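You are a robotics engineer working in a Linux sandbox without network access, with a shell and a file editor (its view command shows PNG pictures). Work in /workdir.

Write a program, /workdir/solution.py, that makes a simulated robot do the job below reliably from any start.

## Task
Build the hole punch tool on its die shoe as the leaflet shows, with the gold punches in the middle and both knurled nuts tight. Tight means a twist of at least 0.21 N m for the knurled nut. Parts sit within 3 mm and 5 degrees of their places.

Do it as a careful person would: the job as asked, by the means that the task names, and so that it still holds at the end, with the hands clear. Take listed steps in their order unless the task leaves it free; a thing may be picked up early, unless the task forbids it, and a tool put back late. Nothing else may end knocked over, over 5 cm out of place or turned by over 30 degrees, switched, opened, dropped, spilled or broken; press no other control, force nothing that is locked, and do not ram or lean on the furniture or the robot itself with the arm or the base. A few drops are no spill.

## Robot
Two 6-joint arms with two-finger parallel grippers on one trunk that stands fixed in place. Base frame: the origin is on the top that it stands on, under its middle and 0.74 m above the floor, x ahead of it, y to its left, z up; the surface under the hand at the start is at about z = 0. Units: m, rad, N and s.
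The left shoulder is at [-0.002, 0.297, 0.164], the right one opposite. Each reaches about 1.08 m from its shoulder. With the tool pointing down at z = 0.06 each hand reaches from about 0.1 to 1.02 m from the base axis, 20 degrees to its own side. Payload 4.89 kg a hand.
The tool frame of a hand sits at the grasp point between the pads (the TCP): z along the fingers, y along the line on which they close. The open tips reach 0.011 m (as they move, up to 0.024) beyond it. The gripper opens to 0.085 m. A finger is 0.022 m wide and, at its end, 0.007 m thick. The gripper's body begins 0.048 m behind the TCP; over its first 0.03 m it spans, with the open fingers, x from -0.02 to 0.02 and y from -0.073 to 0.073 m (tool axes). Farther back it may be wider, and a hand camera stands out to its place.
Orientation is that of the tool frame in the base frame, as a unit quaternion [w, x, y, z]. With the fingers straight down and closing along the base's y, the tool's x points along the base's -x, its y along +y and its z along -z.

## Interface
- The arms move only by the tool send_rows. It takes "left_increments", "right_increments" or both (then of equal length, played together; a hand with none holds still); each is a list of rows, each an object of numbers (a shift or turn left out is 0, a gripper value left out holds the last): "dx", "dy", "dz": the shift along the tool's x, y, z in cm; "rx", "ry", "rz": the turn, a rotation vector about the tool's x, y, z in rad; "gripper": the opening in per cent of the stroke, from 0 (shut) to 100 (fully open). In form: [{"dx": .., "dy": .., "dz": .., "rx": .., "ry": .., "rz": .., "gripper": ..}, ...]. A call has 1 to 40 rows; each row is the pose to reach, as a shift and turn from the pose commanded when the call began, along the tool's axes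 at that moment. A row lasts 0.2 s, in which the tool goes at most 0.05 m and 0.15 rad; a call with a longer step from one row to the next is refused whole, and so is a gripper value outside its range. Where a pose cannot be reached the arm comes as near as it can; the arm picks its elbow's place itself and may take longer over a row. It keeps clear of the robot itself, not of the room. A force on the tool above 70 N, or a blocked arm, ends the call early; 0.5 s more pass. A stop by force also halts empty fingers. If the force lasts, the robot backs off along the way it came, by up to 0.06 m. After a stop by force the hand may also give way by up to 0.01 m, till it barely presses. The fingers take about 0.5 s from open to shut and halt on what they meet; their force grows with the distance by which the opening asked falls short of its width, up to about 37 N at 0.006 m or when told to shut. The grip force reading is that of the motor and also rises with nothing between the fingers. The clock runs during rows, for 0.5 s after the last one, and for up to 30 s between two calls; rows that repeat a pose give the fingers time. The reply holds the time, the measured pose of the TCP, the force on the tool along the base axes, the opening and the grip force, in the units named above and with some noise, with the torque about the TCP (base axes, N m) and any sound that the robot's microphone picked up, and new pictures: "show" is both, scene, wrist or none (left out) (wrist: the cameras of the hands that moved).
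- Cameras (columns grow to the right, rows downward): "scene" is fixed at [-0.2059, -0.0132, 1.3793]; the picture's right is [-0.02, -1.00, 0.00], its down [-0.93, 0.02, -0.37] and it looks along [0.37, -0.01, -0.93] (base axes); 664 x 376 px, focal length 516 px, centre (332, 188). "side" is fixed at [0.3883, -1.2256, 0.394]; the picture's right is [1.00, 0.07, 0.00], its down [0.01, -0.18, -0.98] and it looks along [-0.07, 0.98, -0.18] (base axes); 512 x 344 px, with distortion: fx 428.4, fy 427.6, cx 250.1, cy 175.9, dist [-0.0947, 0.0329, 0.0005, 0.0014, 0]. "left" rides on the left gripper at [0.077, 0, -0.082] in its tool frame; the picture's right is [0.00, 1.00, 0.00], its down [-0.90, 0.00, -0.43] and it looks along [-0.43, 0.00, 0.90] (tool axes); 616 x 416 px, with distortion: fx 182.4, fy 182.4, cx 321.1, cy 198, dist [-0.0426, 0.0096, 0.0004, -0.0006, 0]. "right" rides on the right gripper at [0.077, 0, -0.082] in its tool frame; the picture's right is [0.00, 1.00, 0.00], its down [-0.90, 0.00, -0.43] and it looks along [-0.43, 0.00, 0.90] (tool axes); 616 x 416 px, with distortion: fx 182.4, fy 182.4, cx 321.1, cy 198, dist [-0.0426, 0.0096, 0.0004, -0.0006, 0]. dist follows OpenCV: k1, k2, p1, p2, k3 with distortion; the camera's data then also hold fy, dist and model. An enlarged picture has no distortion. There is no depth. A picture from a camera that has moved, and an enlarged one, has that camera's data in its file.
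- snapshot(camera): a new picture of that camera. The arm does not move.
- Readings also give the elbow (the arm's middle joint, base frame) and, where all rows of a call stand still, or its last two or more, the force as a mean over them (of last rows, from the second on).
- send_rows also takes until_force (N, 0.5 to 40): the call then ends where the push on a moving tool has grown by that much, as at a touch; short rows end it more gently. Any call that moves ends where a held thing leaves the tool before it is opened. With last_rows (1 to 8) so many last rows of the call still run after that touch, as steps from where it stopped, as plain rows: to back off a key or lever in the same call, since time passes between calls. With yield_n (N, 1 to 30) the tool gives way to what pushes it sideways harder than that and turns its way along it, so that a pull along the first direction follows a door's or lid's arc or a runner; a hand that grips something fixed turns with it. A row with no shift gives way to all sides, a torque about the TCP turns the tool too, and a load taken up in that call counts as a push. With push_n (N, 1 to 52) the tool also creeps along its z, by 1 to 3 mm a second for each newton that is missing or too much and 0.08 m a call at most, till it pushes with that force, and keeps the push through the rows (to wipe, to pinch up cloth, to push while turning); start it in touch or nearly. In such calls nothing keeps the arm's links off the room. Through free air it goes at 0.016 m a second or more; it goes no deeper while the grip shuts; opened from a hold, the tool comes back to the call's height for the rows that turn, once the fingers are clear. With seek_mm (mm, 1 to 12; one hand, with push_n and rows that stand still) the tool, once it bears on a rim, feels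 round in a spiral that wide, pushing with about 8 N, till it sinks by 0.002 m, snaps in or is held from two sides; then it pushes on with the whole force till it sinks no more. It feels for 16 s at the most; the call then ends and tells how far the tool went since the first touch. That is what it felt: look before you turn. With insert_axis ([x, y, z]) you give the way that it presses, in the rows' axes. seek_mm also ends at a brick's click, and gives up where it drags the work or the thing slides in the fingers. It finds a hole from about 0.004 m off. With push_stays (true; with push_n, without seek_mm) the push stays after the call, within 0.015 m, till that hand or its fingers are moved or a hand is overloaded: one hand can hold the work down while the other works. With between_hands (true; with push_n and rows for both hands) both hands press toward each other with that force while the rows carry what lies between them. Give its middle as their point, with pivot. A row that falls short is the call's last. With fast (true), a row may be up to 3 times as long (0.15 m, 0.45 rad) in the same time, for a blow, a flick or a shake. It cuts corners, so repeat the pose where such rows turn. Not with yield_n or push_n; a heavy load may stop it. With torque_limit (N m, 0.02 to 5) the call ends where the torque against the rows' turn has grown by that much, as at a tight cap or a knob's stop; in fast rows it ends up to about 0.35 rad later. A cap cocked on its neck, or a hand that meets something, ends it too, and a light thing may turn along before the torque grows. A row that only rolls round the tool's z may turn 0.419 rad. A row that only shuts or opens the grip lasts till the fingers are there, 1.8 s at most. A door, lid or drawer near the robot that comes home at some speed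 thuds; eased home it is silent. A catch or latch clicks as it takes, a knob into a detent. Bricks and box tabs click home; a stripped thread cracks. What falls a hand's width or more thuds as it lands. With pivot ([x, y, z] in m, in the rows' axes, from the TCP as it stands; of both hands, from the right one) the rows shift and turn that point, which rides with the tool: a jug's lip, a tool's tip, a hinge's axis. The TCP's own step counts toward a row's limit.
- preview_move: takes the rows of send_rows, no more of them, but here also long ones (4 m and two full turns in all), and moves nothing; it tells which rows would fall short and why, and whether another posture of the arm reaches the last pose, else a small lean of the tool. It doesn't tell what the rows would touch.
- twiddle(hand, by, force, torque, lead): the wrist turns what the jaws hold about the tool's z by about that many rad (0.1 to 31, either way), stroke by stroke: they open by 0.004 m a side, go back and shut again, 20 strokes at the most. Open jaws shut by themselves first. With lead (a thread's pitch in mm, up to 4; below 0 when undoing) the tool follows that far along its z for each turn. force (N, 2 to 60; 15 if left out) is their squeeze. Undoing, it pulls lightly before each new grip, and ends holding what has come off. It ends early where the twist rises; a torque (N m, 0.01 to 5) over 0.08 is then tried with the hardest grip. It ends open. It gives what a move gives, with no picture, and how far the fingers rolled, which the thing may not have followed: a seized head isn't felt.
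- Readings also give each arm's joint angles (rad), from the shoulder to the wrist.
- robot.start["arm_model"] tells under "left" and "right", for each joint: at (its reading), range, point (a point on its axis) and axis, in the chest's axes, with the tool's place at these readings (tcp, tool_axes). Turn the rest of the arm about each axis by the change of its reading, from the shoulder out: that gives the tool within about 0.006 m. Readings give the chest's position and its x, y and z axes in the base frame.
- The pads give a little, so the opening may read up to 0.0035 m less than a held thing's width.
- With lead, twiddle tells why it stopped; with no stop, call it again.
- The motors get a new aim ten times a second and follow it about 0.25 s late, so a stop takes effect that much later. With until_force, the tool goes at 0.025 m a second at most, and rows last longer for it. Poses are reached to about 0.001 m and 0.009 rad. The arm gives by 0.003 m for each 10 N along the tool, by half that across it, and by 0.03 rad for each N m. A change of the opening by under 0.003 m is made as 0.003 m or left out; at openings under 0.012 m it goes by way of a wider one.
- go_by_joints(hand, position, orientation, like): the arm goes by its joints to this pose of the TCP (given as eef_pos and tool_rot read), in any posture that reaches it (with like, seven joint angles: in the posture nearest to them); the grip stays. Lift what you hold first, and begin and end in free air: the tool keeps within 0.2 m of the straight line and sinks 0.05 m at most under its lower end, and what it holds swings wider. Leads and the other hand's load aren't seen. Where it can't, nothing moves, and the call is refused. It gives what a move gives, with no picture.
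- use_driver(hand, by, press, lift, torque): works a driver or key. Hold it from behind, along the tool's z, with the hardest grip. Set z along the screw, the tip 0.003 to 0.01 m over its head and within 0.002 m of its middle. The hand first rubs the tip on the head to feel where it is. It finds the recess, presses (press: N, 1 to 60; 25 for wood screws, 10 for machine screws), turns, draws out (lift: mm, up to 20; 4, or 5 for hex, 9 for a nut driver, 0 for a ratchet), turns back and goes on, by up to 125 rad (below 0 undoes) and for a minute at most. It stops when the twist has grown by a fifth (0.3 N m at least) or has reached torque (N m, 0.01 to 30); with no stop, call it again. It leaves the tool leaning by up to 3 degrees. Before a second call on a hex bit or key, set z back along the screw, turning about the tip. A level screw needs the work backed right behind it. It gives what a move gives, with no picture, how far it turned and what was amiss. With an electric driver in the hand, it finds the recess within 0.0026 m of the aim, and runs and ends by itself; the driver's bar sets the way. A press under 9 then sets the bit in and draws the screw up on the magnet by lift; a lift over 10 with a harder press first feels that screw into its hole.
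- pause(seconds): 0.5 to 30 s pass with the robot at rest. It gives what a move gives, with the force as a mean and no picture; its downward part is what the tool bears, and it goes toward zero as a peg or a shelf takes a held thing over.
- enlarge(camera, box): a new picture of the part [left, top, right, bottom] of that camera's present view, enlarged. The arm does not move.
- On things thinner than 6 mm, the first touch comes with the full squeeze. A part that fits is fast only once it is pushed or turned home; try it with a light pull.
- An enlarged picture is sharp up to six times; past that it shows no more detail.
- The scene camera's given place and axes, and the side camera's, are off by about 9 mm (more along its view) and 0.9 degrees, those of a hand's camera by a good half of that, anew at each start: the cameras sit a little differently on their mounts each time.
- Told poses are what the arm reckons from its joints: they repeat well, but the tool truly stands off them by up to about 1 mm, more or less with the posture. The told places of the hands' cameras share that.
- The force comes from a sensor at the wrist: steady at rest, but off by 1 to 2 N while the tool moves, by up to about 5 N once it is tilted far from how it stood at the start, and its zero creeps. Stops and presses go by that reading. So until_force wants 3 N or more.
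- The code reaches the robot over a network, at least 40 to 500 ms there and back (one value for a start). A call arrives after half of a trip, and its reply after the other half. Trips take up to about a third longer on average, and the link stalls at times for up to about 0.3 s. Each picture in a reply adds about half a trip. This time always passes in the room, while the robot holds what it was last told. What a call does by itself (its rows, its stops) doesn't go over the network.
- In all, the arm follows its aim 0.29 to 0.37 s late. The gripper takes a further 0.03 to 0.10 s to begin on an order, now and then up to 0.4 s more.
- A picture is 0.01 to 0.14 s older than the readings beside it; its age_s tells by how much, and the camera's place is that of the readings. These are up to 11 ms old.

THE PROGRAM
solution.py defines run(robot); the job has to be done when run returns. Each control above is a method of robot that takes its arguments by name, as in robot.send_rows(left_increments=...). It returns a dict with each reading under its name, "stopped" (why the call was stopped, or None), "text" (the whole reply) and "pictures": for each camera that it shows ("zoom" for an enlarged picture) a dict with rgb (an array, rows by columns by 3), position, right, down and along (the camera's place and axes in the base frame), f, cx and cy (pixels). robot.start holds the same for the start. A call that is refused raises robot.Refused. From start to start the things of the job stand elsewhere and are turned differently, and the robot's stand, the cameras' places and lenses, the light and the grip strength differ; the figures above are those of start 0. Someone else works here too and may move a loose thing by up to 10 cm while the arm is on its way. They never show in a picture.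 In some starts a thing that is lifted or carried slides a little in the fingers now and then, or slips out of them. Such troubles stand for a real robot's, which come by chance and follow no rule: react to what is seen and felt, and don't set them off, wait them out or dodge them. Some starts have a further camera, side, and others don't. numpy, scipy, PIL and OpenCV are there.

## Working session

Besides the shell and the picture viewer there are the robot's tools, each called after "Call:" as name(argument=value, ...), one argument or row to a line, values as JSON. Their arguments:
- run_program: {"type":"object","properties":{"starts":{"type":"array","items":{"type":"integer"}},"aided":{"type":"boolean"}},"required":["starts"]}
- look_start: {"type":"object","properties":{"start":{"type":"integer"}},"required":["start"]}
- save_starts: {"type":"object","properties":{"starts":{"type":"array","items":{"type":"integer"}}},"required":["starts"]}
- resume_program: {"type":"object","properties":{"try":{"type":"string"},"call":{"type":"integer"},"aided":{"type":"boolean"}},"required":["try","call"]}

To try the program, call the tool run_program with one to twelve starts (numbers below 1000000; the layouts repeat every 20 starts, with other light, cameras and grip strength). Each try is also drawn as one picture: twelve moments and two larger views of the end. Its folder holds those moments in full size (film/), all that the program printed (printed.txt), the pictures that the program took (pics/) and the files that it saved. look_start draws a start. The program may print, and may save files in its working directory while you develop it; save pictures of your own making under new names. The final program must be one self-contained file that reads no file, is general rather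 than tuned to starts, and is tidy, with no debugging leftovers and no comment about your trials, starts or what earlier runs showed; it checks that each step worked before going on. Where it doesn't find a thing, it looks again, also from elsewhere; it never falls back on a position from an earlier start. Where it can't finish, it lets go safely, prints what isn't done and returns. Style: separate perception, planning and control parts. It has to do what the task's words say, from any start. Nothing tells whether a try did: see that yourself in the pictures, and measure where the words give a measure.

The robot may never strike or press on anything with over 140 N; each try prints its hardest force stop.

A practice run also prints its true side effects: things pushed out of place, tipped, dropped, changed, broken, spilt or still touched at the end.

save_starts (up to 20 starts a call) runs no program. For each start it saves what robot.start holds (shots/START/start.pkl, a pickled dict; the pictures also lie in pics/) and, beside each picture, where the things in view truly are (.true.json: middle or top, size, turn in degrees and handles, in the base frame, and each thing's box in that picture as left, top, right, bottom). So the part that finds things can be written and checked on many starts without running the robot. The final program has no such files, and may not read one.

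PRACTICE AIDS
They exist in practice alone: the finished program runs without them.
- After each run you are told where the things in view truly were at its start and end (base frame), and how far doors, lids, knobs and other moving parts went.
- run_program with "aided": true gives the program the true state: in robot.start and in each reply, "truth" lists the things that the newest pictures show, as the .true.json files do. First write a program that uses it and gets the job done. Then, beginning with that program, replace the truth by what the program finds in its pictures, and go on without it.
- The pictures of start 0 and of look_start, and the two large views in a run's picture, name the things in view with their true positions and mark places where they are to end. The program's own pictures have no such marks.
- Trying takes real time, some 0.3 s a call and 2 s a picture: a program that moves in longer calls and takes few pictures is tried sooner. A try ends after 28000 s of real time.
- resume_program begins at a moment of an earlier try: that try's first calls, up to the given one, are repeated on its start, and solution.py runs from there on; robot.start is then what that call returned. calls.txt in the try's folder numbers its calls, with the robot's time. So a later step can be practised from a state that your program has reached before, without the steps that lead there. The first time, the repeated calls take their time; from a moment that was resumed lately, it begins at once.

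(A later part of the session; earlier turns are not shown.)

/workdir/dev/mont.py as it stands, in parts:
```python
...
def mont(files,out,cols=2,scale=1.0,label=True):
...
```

View /workdir/pics/a.png

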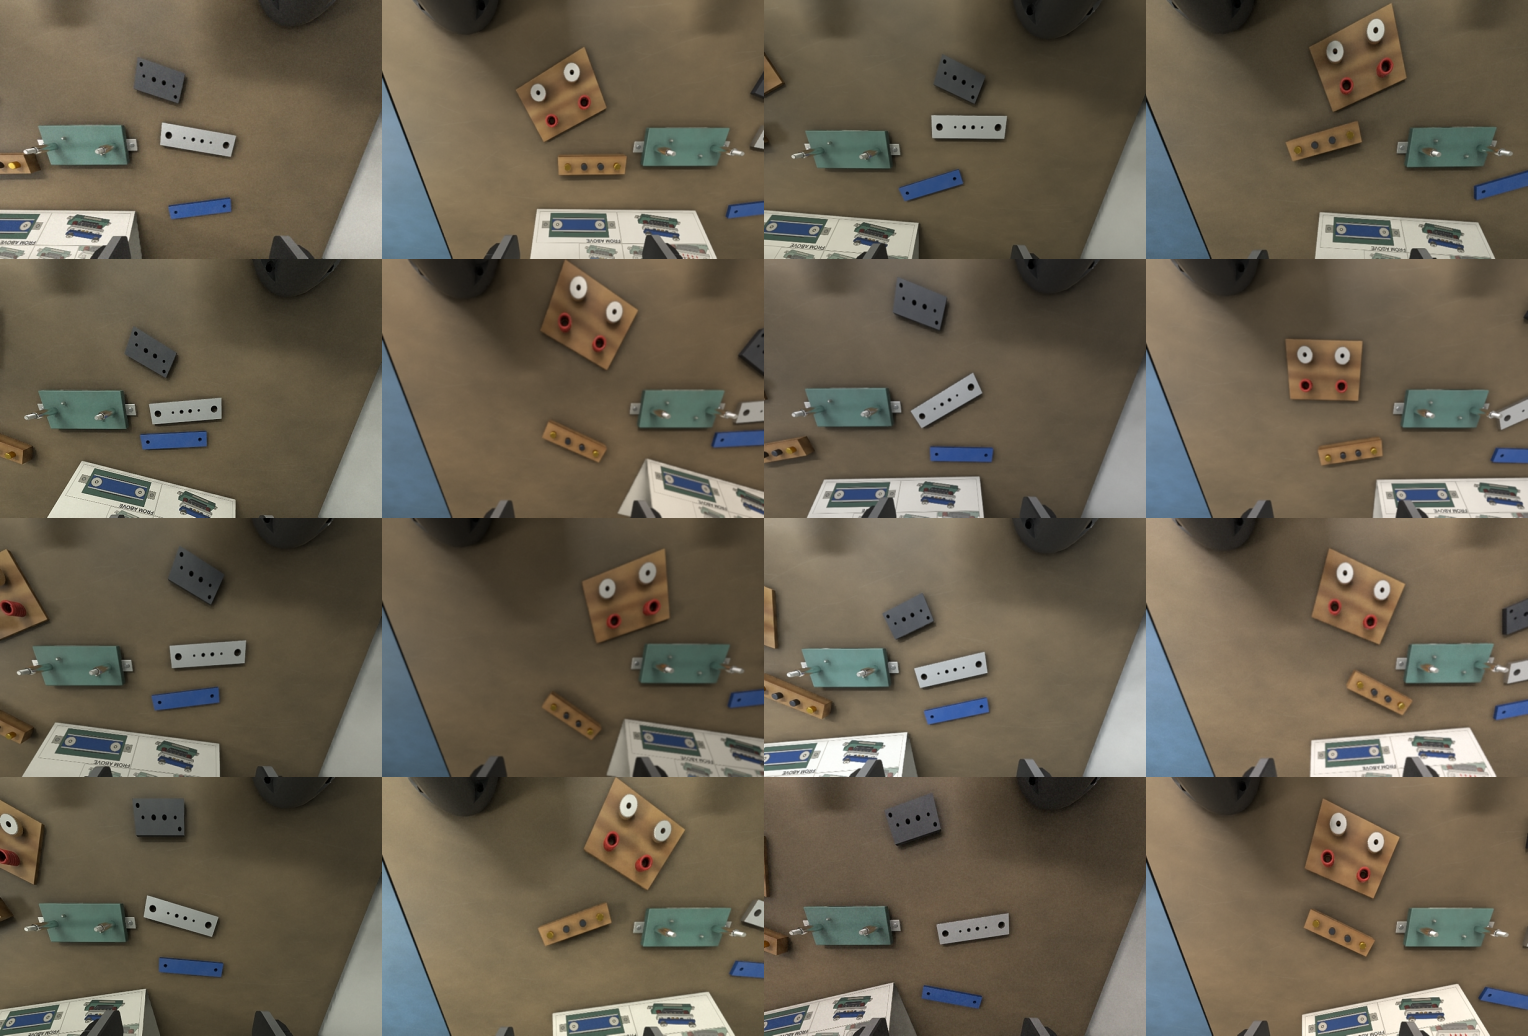

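View /workdir/pics/b.png

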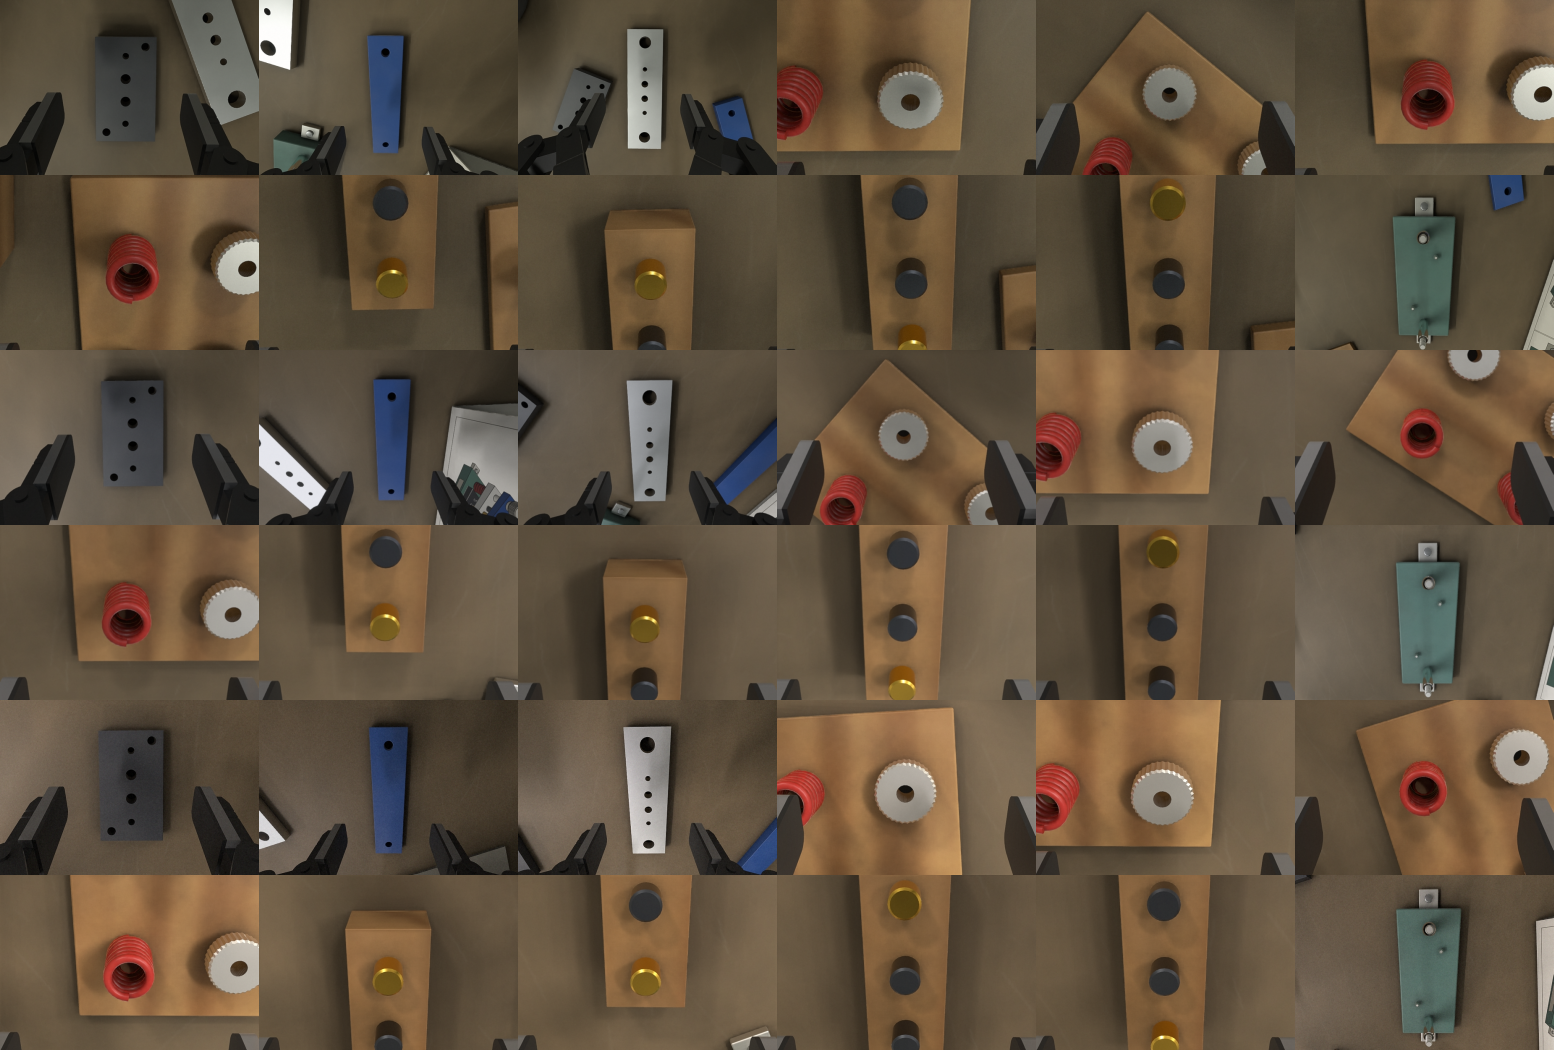

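```bash
cd /workdir && ls -la . dev runs && cat dev/collect.py && cat dev/cal0.py && cat dev/base.py dev/mont.py
```

```text
.:
total 64
drwxr-xr-x  7 agent agent  4096 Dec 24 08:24 .
drwxr-xr-x 22 root  root   4096 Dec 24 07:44 ..
drwxr-xr-x  2 agent agent  4096 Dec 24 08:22 dev
-rw-r--r--  1 agent agent   831 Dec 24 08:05 lay.py
-rw-r--r--  1 agent agent 20182 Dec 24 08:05 lay.txt
drwxr-xr-x  2 agent agent  4096 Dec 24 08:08 pics
drwxr-xr-x 15 agent agent  4096 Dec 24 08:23 runs
drwxr-xr-x 22 agent agent  4096 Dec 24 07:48 shots
-rw-r--r--  1 agent agent  4511 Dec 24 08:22 solution.py
drwxr-xr-x  3 agent agent  4096 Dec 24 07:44 start0

dev:
total 44
drwxr-xr-x 2 agent agent 4096 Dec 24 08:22 .
drwxr-xr-x 7 agent agent 4096 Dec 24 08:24 ..
-rw-r--r-- 1 agent agent 1368 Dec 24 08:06 base.py
-rw-r--r-- 1 agent agent 4128 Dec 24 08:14 cal0.py
-rw-r--r-- 1 agent agent 1218 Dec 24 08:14 cal1.py
-rw-r--r-- 1 agent agent 4511 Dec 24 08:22 collect.py
-rw-r--r-- 1 agent agent  782 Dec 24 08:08 mont.py
-rw-r--r-- 1 agent agent  260 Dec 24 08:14 x_left.pkl
-rw-r--r-- 1 agent agent  260 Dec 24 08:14 x_right.pkl

runs:
total 60
drwxr-xr-x 15 agent agent 4096 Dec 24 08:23 .
drwxr-xr-x  7 agent agent 4096 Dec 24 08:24 ..
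drwxr-xr-x  4 agent agent 4096 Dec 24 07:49 002_start0
drwxr-xr-x  4 agent agent 4096 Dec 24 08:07 003_start0
drwxr-xr-x  4 agent agent 4096 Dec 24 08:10 004_start0
drwxr-xr-x  4 agent agent 4096 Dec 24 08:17 005_start0
drwxr-xr-x  4 agent agent 4096 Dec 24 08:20 006_start0
drwxr-xr-x  4 agent agent 4096 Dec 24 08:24 007_start1
drwxr-xr-x  4 agent agent 4096 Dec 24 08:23 007_start10
drwxr-xr-x  4 agent agent 4096 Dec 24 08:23 007_start12
drwxr-xr-x  4 agent agent 4096 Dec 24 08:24 007_start13
drwxr-xr-x  4 agent agent 4096 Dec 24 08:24 007_start16
drwxr-xr-x  4 agent agent 4096 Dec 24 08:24 007_start4
drwxr-xr-x  4 agent agent 4096 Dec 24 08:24 007_start8
drwxr-xr-x  4 agent agent 4096 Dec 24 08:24 007_start9
import numpy as np, pickle, cv2
from scipy.spatial.transform import Rotation
def tool_pose(p,yaw,lean=0.,side=0.):
    T=np.eye(4); T[:3,:3]=Rotation.from_euler('z',yaw).as_matrix()@np.diag([-1.,1,-1])@Rotation.from_euler('YX',[lean,side]).as_matrix(); T[:3,3]=p; return T
def tool_angles(T):
    z,y,x=Rotation.from_matrix(T[:3,:3]@np.diag([-1.,1,-1])).as_euler('ZYX'); return np.array([z,y,-x])
CAM=np.array([0.0768,0,-0.0814])
class Arm:
    def __init__(s,robot,h,log): s.r=robot; s.h=h; s.last=robot.start; s.log=log
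    @property
    def T(s):
        r=s.last;h=s.h;T=np.eye(4); q=r[h+'_tool_rot']; T[:3,:3]=Rotation.from_quat([q[1],q[2],q[3],q[0]]).as_matrix(); T[:3,3]=r[h+'_eef_pos']; return T
    def go(s,T,grip=None):
        T0=s.T; a0,a1=tool_angles(T0),tool_angles(T)
        n=int(max(1,np.ceil(np.linalg.norm(T[:3,3]-T0[:3,3])/0.045),np.ceil(np.linalg.norm(a1-a0)/0.135)))
        rows=[]
        for i in list(range(1,n+1))+[n]:
            u=i/n; D=np.linalg.inv(T0)@tool_pose(T0[:3,3]*(1-u)+T[:3,3]*u,*(a0*(1-u)+a1*u))
            row=dict(zip(('dx','dy','dz','rx','ry','rz'),[float(v) for v in np.r_[D[:3,3]*100,Rotation.from_matrix(D[:3,:3]).as_rotvec()]]))
            if grip is not None: row['gripper']=grip
            rows.append(row)
        s.last=s.r.send_rows(**{s.h+'_increments':rows})
        e=np.linalg.norm(s.T[:3,3]-T[:3,3])
        if e>0.003: print('short',s.h,T[:3,3],e,s.last['stopped'])
    def shot(s,tag,box=None,pts=None,info=None):
        if pts is not None:
            T=s.T; Q=(np.array(pts)-T[:3,3])@T[:3,:3]-CAM
            Q=Q@np.array([[0,-.9024,-.4309],[1,0,0],[0,-.4309,.9024]])
            uv=Q[:,:2]/Q[:,2:]*182.4+[321.1,198]; lo,hi=uv.min(0)-12,uv.max(0)+12
            c=(lo+hi)/2; w=max(hi[0]-lo[0],(hi[1]-lo[1])*616/416,616/5); box=[int(c[0]-w/2),int(c[1]-w/2*416/616),int(c[0]+w/2),int(c[1]+w/2*416/616)]
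        r=s.r.enlarge(camera=s.h,box=box)
        s.log.append(dict(tag=tag,hand=s.h,pic=r['pictures']['zoom'],T=s.T,box=box,width=s.last[s.h+'_width'],info=info))
def corners(c,yaw,size):
    R=Rotation.from_euler('z',yaw).as_matrix()
    return [np.array(c)+R@(np.array(size)*[i,j,k]/2) for i in(-1,1) for j in(-1,1) for k in(-1,1)]
def run(robot):
    log=[]; L=Arm(robot,'left',log); R=Arm(robot,'right',log)
    truth={}
    def note():
        for t in robot.snapshot(camera='scene').get('truth',[])+robot.start['truth']: truth[(t['name'],tuple(t['centre']))]=t
    L.go(tool_pose([0.35,0.25,0.34],0)); R.go(tool_pose([0.35,-0.22,0.34],0))
    for a in (L,R):
        a.shot('survey',box=[136,0,506,250])
        for t in robot.snapshot(camera=a.h).get('truth',[]): truth[(t['name'],tuple(t['centre']))]=t
    e=log[0]; p=e['pic']; im=cv2.GaussianBlur(p['rgb'].astype(np.float32),(0,0),1)
    im/=np.median(im.reshape(-1,3)[im.reshape(-1,3)[:,0]>im.reshape(-1,3)[:,2]*1.1],0)
    m=(im[...,1]>1.3*im[...,0])&(im[...,2]<1.35*im[...,1])
    v,u=np.nonzero(m|True); d=p['along']+np.outer((u-p['cx'])/p['f'],p['right'])+np.outer((v-p['cy'])/p['f'],p['down'])
    P=(p['position']+d*((0.02-p['position'][2])/d[:,2])[:,None]).reshape(*m.shape,3)
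    m&=(abs(P[...,0]-0.33)<0.11)&(abs(P[...,1])<0.16)
    n,lab,st,_=cv2.connectedComponentsWithStats(m.astype(np.uint8)); k=1+st[1:,4].argmax()
    c=P[lab==k].mean(0); print('shoe',c)
    box=corners([c[0],c[1],0.01],np.pi/2,[0.19,0.1,0.02])
    for a,sg in ((L,1),(R,-1)):
        for yaw,off,h in ((0,(0,0),0.30),(-sg*1.57,(0,sg*0.06),0.32),(-sg*1.57,(0,sg*0.06),0.225),(0,(-0.01,0),0.225),(sg*1.57,(0,-sg*0.06),0.225)):
            T=tool_pose([0,0,0],yaw); T[:3,3]=[c[0]+off[0],c[1]+off[1],h]-T[:3,:3]@CAM
            a.go(T); a.shot('cal',pts=box)
        a.go(tool_pose([0.35,sg*0.2,0.17],0))
        for k,t in sorted(truth.items()):
            if t['name'] in('leaflet','parts board','punch block') or t['centre'][1]*sg<0: continue
            p=np.array(t['centre']); away=p[:2]-[0.06,sg*0.42]; lean=0; yaw=np.radians(t['yaw'])
            if sg<0: yaw+=np.pi
            if np.hypot(*away)<0.27:
                lean=0.35
                if sg<0: yaw=np.arctan2(away[1],away[0])
            T=tool_pose([p[0],p[1],0.17],yaw,lean); a.go(T)
            T[2,3]=t['foot_top_z'][1]+0.07; a.go(T,grip=80)
            a.shot('hover',pts=corners(p,np.radians(t['yaw']),np.array(t['size'])+0.02),info=t)
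            T[2,3]=0.17; a.go(T)
        a.go(tool_pose([0.36,sg*0.32,0.28],0))
    pickle.dump(dict(log=log,truth=truth,start={k:v for k,v in robot.start.items()}),open('log.pkl','wb'))
import pickle,sys,numpy as np,cv2
sys.path.insert(0,'dev')
from base import *
from mont import mont
from scipy.optimize import least_squares
np.set_printoptions(suppress=True,linewidth=160,precision=4)
log=pickle.load(open('runs/004_start0/log.pkl','rb'))
def se3(v):
    T=np.eye(4); T[:3,:3]=Rot.from_rotvec(v[3:]).as_matrix(); T[:3,3]=v[:3]; return T
V=[]
for r in log:
    p=r['pictures']['zoom']
    C=np.eye(4); C[:3,:3]=Rot.from_matrix(np.c_[p['right'],p['down'],p['along']]).as_matrix(); C[:3,3]=p['position']
    im=p['rgb'].astype(np.float32)
    V.append(dict(h=r['hand'],C=C,f=p['f'],c=np.array([p['cx'],p['cy']]),im=im,T=pose_of(r['last'],r['hand'])))
import copy; V0=copy.deepcopy(V)
M=np.array([np.linalg.inv(v['T'])@v['C'] for v in V]); print(M.mean(0), M.std(0))
if 0: print(v["h"],m[:3,3]*1000,(v["C"][:3,3]-(v["T"]@[0.0768,0,-0.0815,1])[:3])*1000)
def proj(v,C,P):
    Q=(P-C[:3,3])@C[:3,:3]; return Q[:,:2]/Q[:,2:]*v['f']+v['c']
def sil(eye,eye0,L,W,H,rad):
    P=[];Tn=[]
    for n,t,a,b in (((1,0,0),(0,1,0),L/2,W/2),((-1,0,0),(0,1,0),L/2,W/2),((0,1,0),(1,0,0),W/2,L/2),((0,-1,0),(1,0,0),W/2,L/2)):
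        n=np.array(n,float);t=np.array(t,float)
        s=np.linspace(-0.92,0.92,60 if b>a else 30)*b
        if b<a: s=s[abs(np.linspace(-1,1,30))>0.45]
        z=H-rad
        if eye0@n>(0.08 if n[0] else 0.035): continue
        c=n*(a-rad)+[0,0,z]
        m=np.cross(c-eye,t); m/=np.linalg.norm(m); m*=np.sign(m@n)
        P.append(c+m*rad+s[:,None]*t); Tn.append(np.tile(np.cross(m,(c-eye)/np.linalg.norm(c-eye))*0+m,(len(s),1)))
        Tn[-1]=np.stack([np.tile(t,(len(s),1)),Tn[-1]],1)
    return np.vstack(P),np.vstack(Tn)
def search(v,uv,n,R):
    s=np.arange(-R-2,R+2.01,0.5)
    g=v['g']; t=n[:,::-1]*[1,-1]
    prof=0
    for k in (-1,0,1):
        xy=(uv[:,None]+s[None,:,None]*n[:,None]+k*t[:,None]).astype(np.float32)
        prof=prof+cv2.remap(g,xy[...,0],xy[...,1],cv2.INTER_LINEAR,borderMode=cv2.BORDER_REPLICATE)/3
    d=prof[:,:-4]-prof[:,4:]; ss=s[2:-2]
    i=d[:,1:-1].argmax(1)+1; r=np.arange(len(i))
    a,b,c=d[r,i-1],d[r,i],d[r,i+1]
    off=ss[i]+0.5*np.clip(0.5*(a-c)/np.minimum(a-2*b+c,-1e-6),-1,1)
    ok=(b>6)&(uv[:,0]>3)&(uv[:,0]<612)&(uv[:,1]>3)&(uv[:,1]<413)
    return off,ok
for v in V:
    v['g']=cv2.GaussianBlur(v['im'][...,1]+0.4*v['im'][...,2]-1.3*v['im'][...,0],(0,0),0.7)
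for v in V:
    v['C'][:3,3]-=np.mean([u['C'][:3,3]-(u['T']@[0.0768,0,-0.0814,1])[:3] for u in V0 if u['h']==v['h']],0)
    v['eye0']=(np.linalg.inv(se3([0.331,0.02,0,0,0,-np.pi/2]))@v['C'])[:3,3]
def shoeT(x): return se3([x[0],x[1],x[3] if len(x)>3 else 0,0,0,x[2]])
for h in ('left','right'):
  vs=[v for v in V if v['h']==h and v['f']<600]
  x=np.r_[0.337,0.02,-np.pi/2,0,np.zeros(6),0.17,0.08,0.02,0.0015]
  def pts(x,v,eyeC=None):
      S=shoeT(x[:4]); C=v['C']@se3(x[4:10]); eye=(np.linalg.inv(S)@C)[:3,3]
      P,Tn=sil(eye,v['eye0'],*x[10:14]); P=P@S[:3,:3].T+S[:3,3]; Tn=Tn@S[:3,:3].T
      return P,Tn,C
  for R in (25,20,10,5,3,3):
    obs=[]
    for v in vs:
        P,Tn,C=pts(x,v); uv=proj(v,C,P); t=proj(v,C,P+1e-4*Tn[:,0])-uv; t/=np.linalg.norm(t,axis=1)[:,None]
        n=t[:,::-1]*[1,-1]; n*=np.sign(((proj(v,C,P+1e-4*Tn[:,1])-uv)*n).sum(1))[:,None]
        off,ok=search(v,uv,n,R); obs.append((uv+n*off[:,None],n,ok))
    def res(y):
        o=[]
        for v,(q,n,ok) in zip(vs,obs):
            P,Tn,C=pts(y,v); o.append(((proj(v,C,P)-q)*n).sum(1)[ok])
        return o
    pri=np.r_[np.zeros(3),1e5,np.zeros(6),[0,0,0,1e5] if R<8 else [1e5]*4]; x0=x.copy()
    x=least_squares(lambda y:np.r_[np.concatenate(res(y)),(y-x0)*pri],x,loss='soft_l1',f_scale=R/6,x_scale=1e-3).x
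    print(h,R,x*1000)
  print([ (round(float(np.median(np.abs(r))),2),len(r)) for r in res(x)])
  # per view free 3-dof shift to see pose errors
  ims=[]
  for v,(q,n,ok) in zip(vs,obs):
      def r1(d):
          y=x.copy(); y[:4]+=d; P,Tn,C=pts(y,v); return ((proj(v,C,P)-q)*n).sum(1)[ok]
      s=least_squares(r1,np.zeros(4),loss='soft_l1',f_scale=0.5,x_scale=1e-3)
      print('   dx dy dyaw dz',(s.x*1000).round(2),np.median(abs(s.fun)).round(2))
  pickle.dump(x,open(f'dev/x_{h}.pkl','wb'))
import numpy as np, pickle, time
from scipy.spatial.transform import Rotation as Rot
def pose_of(r,h):
    T=np.eye(4); q=r[h+'_tool_rot']; T[:3,:3]=Rot.from_quat([q[1],q[2],q[3],q[0]]).as_matrix(); T[:3,3]=r[h+'_eef_pos']; return T
def down(p,yaw=0,tilt=0,side=0):
    T=np.eye(4); T[:3,:3]=Rot.from_euler('z',yaw).as_matrix()@np.diag([-1.,1,-1])@Rot.from_euler('y',tilt).as_matrix()@Rot.from_euler('x',side).as_matrix(); T[:3,3]=p; return T
class Arm:
    def __init__(s,robot,h): s.r=robot; s.h=h; s.last=robot.start
    @property
    def T(s): return pose_of(s.last,s.h)
    def go(s,T,grip=None,step=0.04,hold=1,**kw):
        D=np.linalg.inv(s.T)@T; d=D[:3,3]; rv=Rot.from_matrix(D[:3,:3]).as_rotvec()
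        n=int(max(1,np.ceil(np.linalg.norm(d)/step),np.ceil(np.linalg.norm(rv)/0.13)))
        rows=[]
        for i in list(range(1,n+1))+[n]*hold:
            a=i/n; row=dict(zip(('dx','dy','dz','rx','ry','rz'),[float(v) for v in np.r_[d*a*100,rv*a]]))
            if grip is not None: row['gripper']=grip
            rows.append(row)
        s.last=s.r.send_rows(**{s.h+'_increments':rows},**kw)
        E=np.linalg.inv(T)@s.T
        print(s.h,'t',s.last['clock'],'err mm',(E[:3,3]*1000).round(1),'mrad',(Rot.from_matrix(E[:3,:3]).as_rotvec()*1000).round(1),s.last['stopped'],s.last[s.h+'_joint angles'],s.last[s.h+'_contact_force'])
        return s.last
import cv2,sys,numpy as np,os
def mont(files,out,cols=2,scale=1.0,label=True):
    ims=[]
    for f in files:
        im=cv2.imread(f) if isinstance(f,str) else f.copy()
        if scale!=1: im=cv2.resize(im,None,fx=scale,fy=scale,interpolation=cv2.INTER_AREA if scale<1 else cv2.INTER_CUBIC)
        if label and isinstance(f,str): cv2.putText(im,os.path.basename(f)[:-4],(3,14),0,0.5,(0,255,255),1)
        ims.append(im)
    H=max(i.shape[0] for i in ims); W=max(i.shape[1] for i in ims)
    rows=(len(ims)+cols-1)//cols
    o=np.zeros((rows*H,cols*W,3),np.uint8)
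    for k,i in enumerate(ims): o[k//cols*H:k//cols*H+i.shape[0],k%cols*W:k%cols*W+i.shape[1]]=i
    cv2.imwrite(out,o)
if __name__=='__main__':
    mont(sys.argv[4:],sys.argv[1],int(sys.argv[2]),float(sys.argv[3]))
```

```bash
cd /workdir && python3 - <<'E'
import pickle,sys,cv2
sys.path.insert(0,'dev')
from mont import mont
ims=[]
for s in (1,4,8):
    d=pickle.load(open(f'runs/007_start{s}/log.pkl','rb'))
    ims+=[e['pic']['rgb'][...,::-1] for e in d['log'] if e['tag']=='survey']
mont(ims,'pics/m.png',2,1.0)
d=pickle.load(open(f'runs/007_start8/log.pkl','rb'))
mont([e['pic']['rgb'][...,::-1] for e in d['log'] if e['tag']=='hover'],'pics/m2.png',3,0.75)
for k,t in d['truth'].items(): print(t)
E
```

```text
{'name': 'black die plate', 'centre': [0.223, 0.171, 0.006], 'size': [0.088, 0.05, 0.012], 'yaw': -118.0, 'tilt': 0, 'foot_top_z': [0.0, 0.012]}
{'name': 'silver guide plate', 'centre': [0.332, 0.239, 0.006], 'size': [0.156, 0.044, 0.012], 'yaw': -85.0, 'tilt': 0, 'foot_top_z': [0.0, 0.012]}
{'name': 'blue head plate', 'centre': [0.4, 0.21, 0.005], 'size': [0.156, 0.036, 0.01], 'yaw': -87.0, 'tilt': 0, 'foot_top_z': [0.0, 0.01]}
{'name': 'thin black punch', 'centre': [0.412, -0.198, 0.024], 'size': [0.014, 0.014, 0.04], 'yaw': -115.0, 'tilt': 0, 'foot_top_z': [0.004, 0.044]}
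{'name': 'thick gold punch', 'centre': [0.382, -0.263, 0.024], 'size': [0.014, 0.014, 0.04], 'yaw': -115.0, 'tilt': 0, 'foot_top_z': [0.004, 0.044]}
{'name': 'thick gold punch', 'centre': [0.427, -0.165, 0.024], 'size': [0.014, 0.014, 0.04], 'yaw': -115.0, 'tilt': 0, 'foot_top_z': [0.004, 0.044]}
{'name': 'thin black punch', 'centre': [0.397, -0.231, 0.024], 'size': [0.014, 0.014, 0.04], 'yaw': -115.0, 'tilt': 0, 'foot_top_z': [0.004, 0.044]}
{'name': 'red die spring', 'centre': [0.208, -0.17, 0.023], 'size': [0.024, 0.024, 0.03], 'yaw': -117.0, 'tilt': 0, 'foot_top_z': [0.008, 0.038]}
{'name': 'red die spring', 'centre': [0.176, -0.234, 0.023], 'size': [0.024, 0.024, 0.03], 'yaw': -117.0, 'tilt': 0, 'foot_top_z': [0.008, 0.038]}
{'name': 'knurled nut', 'centre': [0.16, -0.145, 0.017], 'size': [0.03, 0.03, 0.017], 'yaw': -117.0, 'tilt': 0, 'foot_top_z': [0.008, 0.025]}
{'name': 'knurled nut', 'centre': [0.127, -0.21, 0.017], 'size': [0.03, 0.03, 0.017], 'yaw': -117.0, 'tilt': 0, 'foot_top_z': [0.008, 0.025]}
{'name': 'punch block', 'centre': [0.404, -0.214, 0.015], 'size': [0.15, 0.04, 0.03], 'yaw': -115.0, 'tilt': 0, 'foot_top_z': [0.0, 0.03]}
{'name': 'leaflet', 'centre': [0.608, 0.148, 0.133], 'size': [0.42, 0.193, 0.265], 'yaw': -107.0, 'tilt': 0, 'foot_top_z': [0.0, 0.265]}
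{'name': 'parts board', 'centre': [0.169, -0.19, 0.011], 'size': [0.15, 0.11, 0.021], 'yaw': -117.0, 'tilt': 0, 'foot_top_z': [0.0, 0.021]}
```

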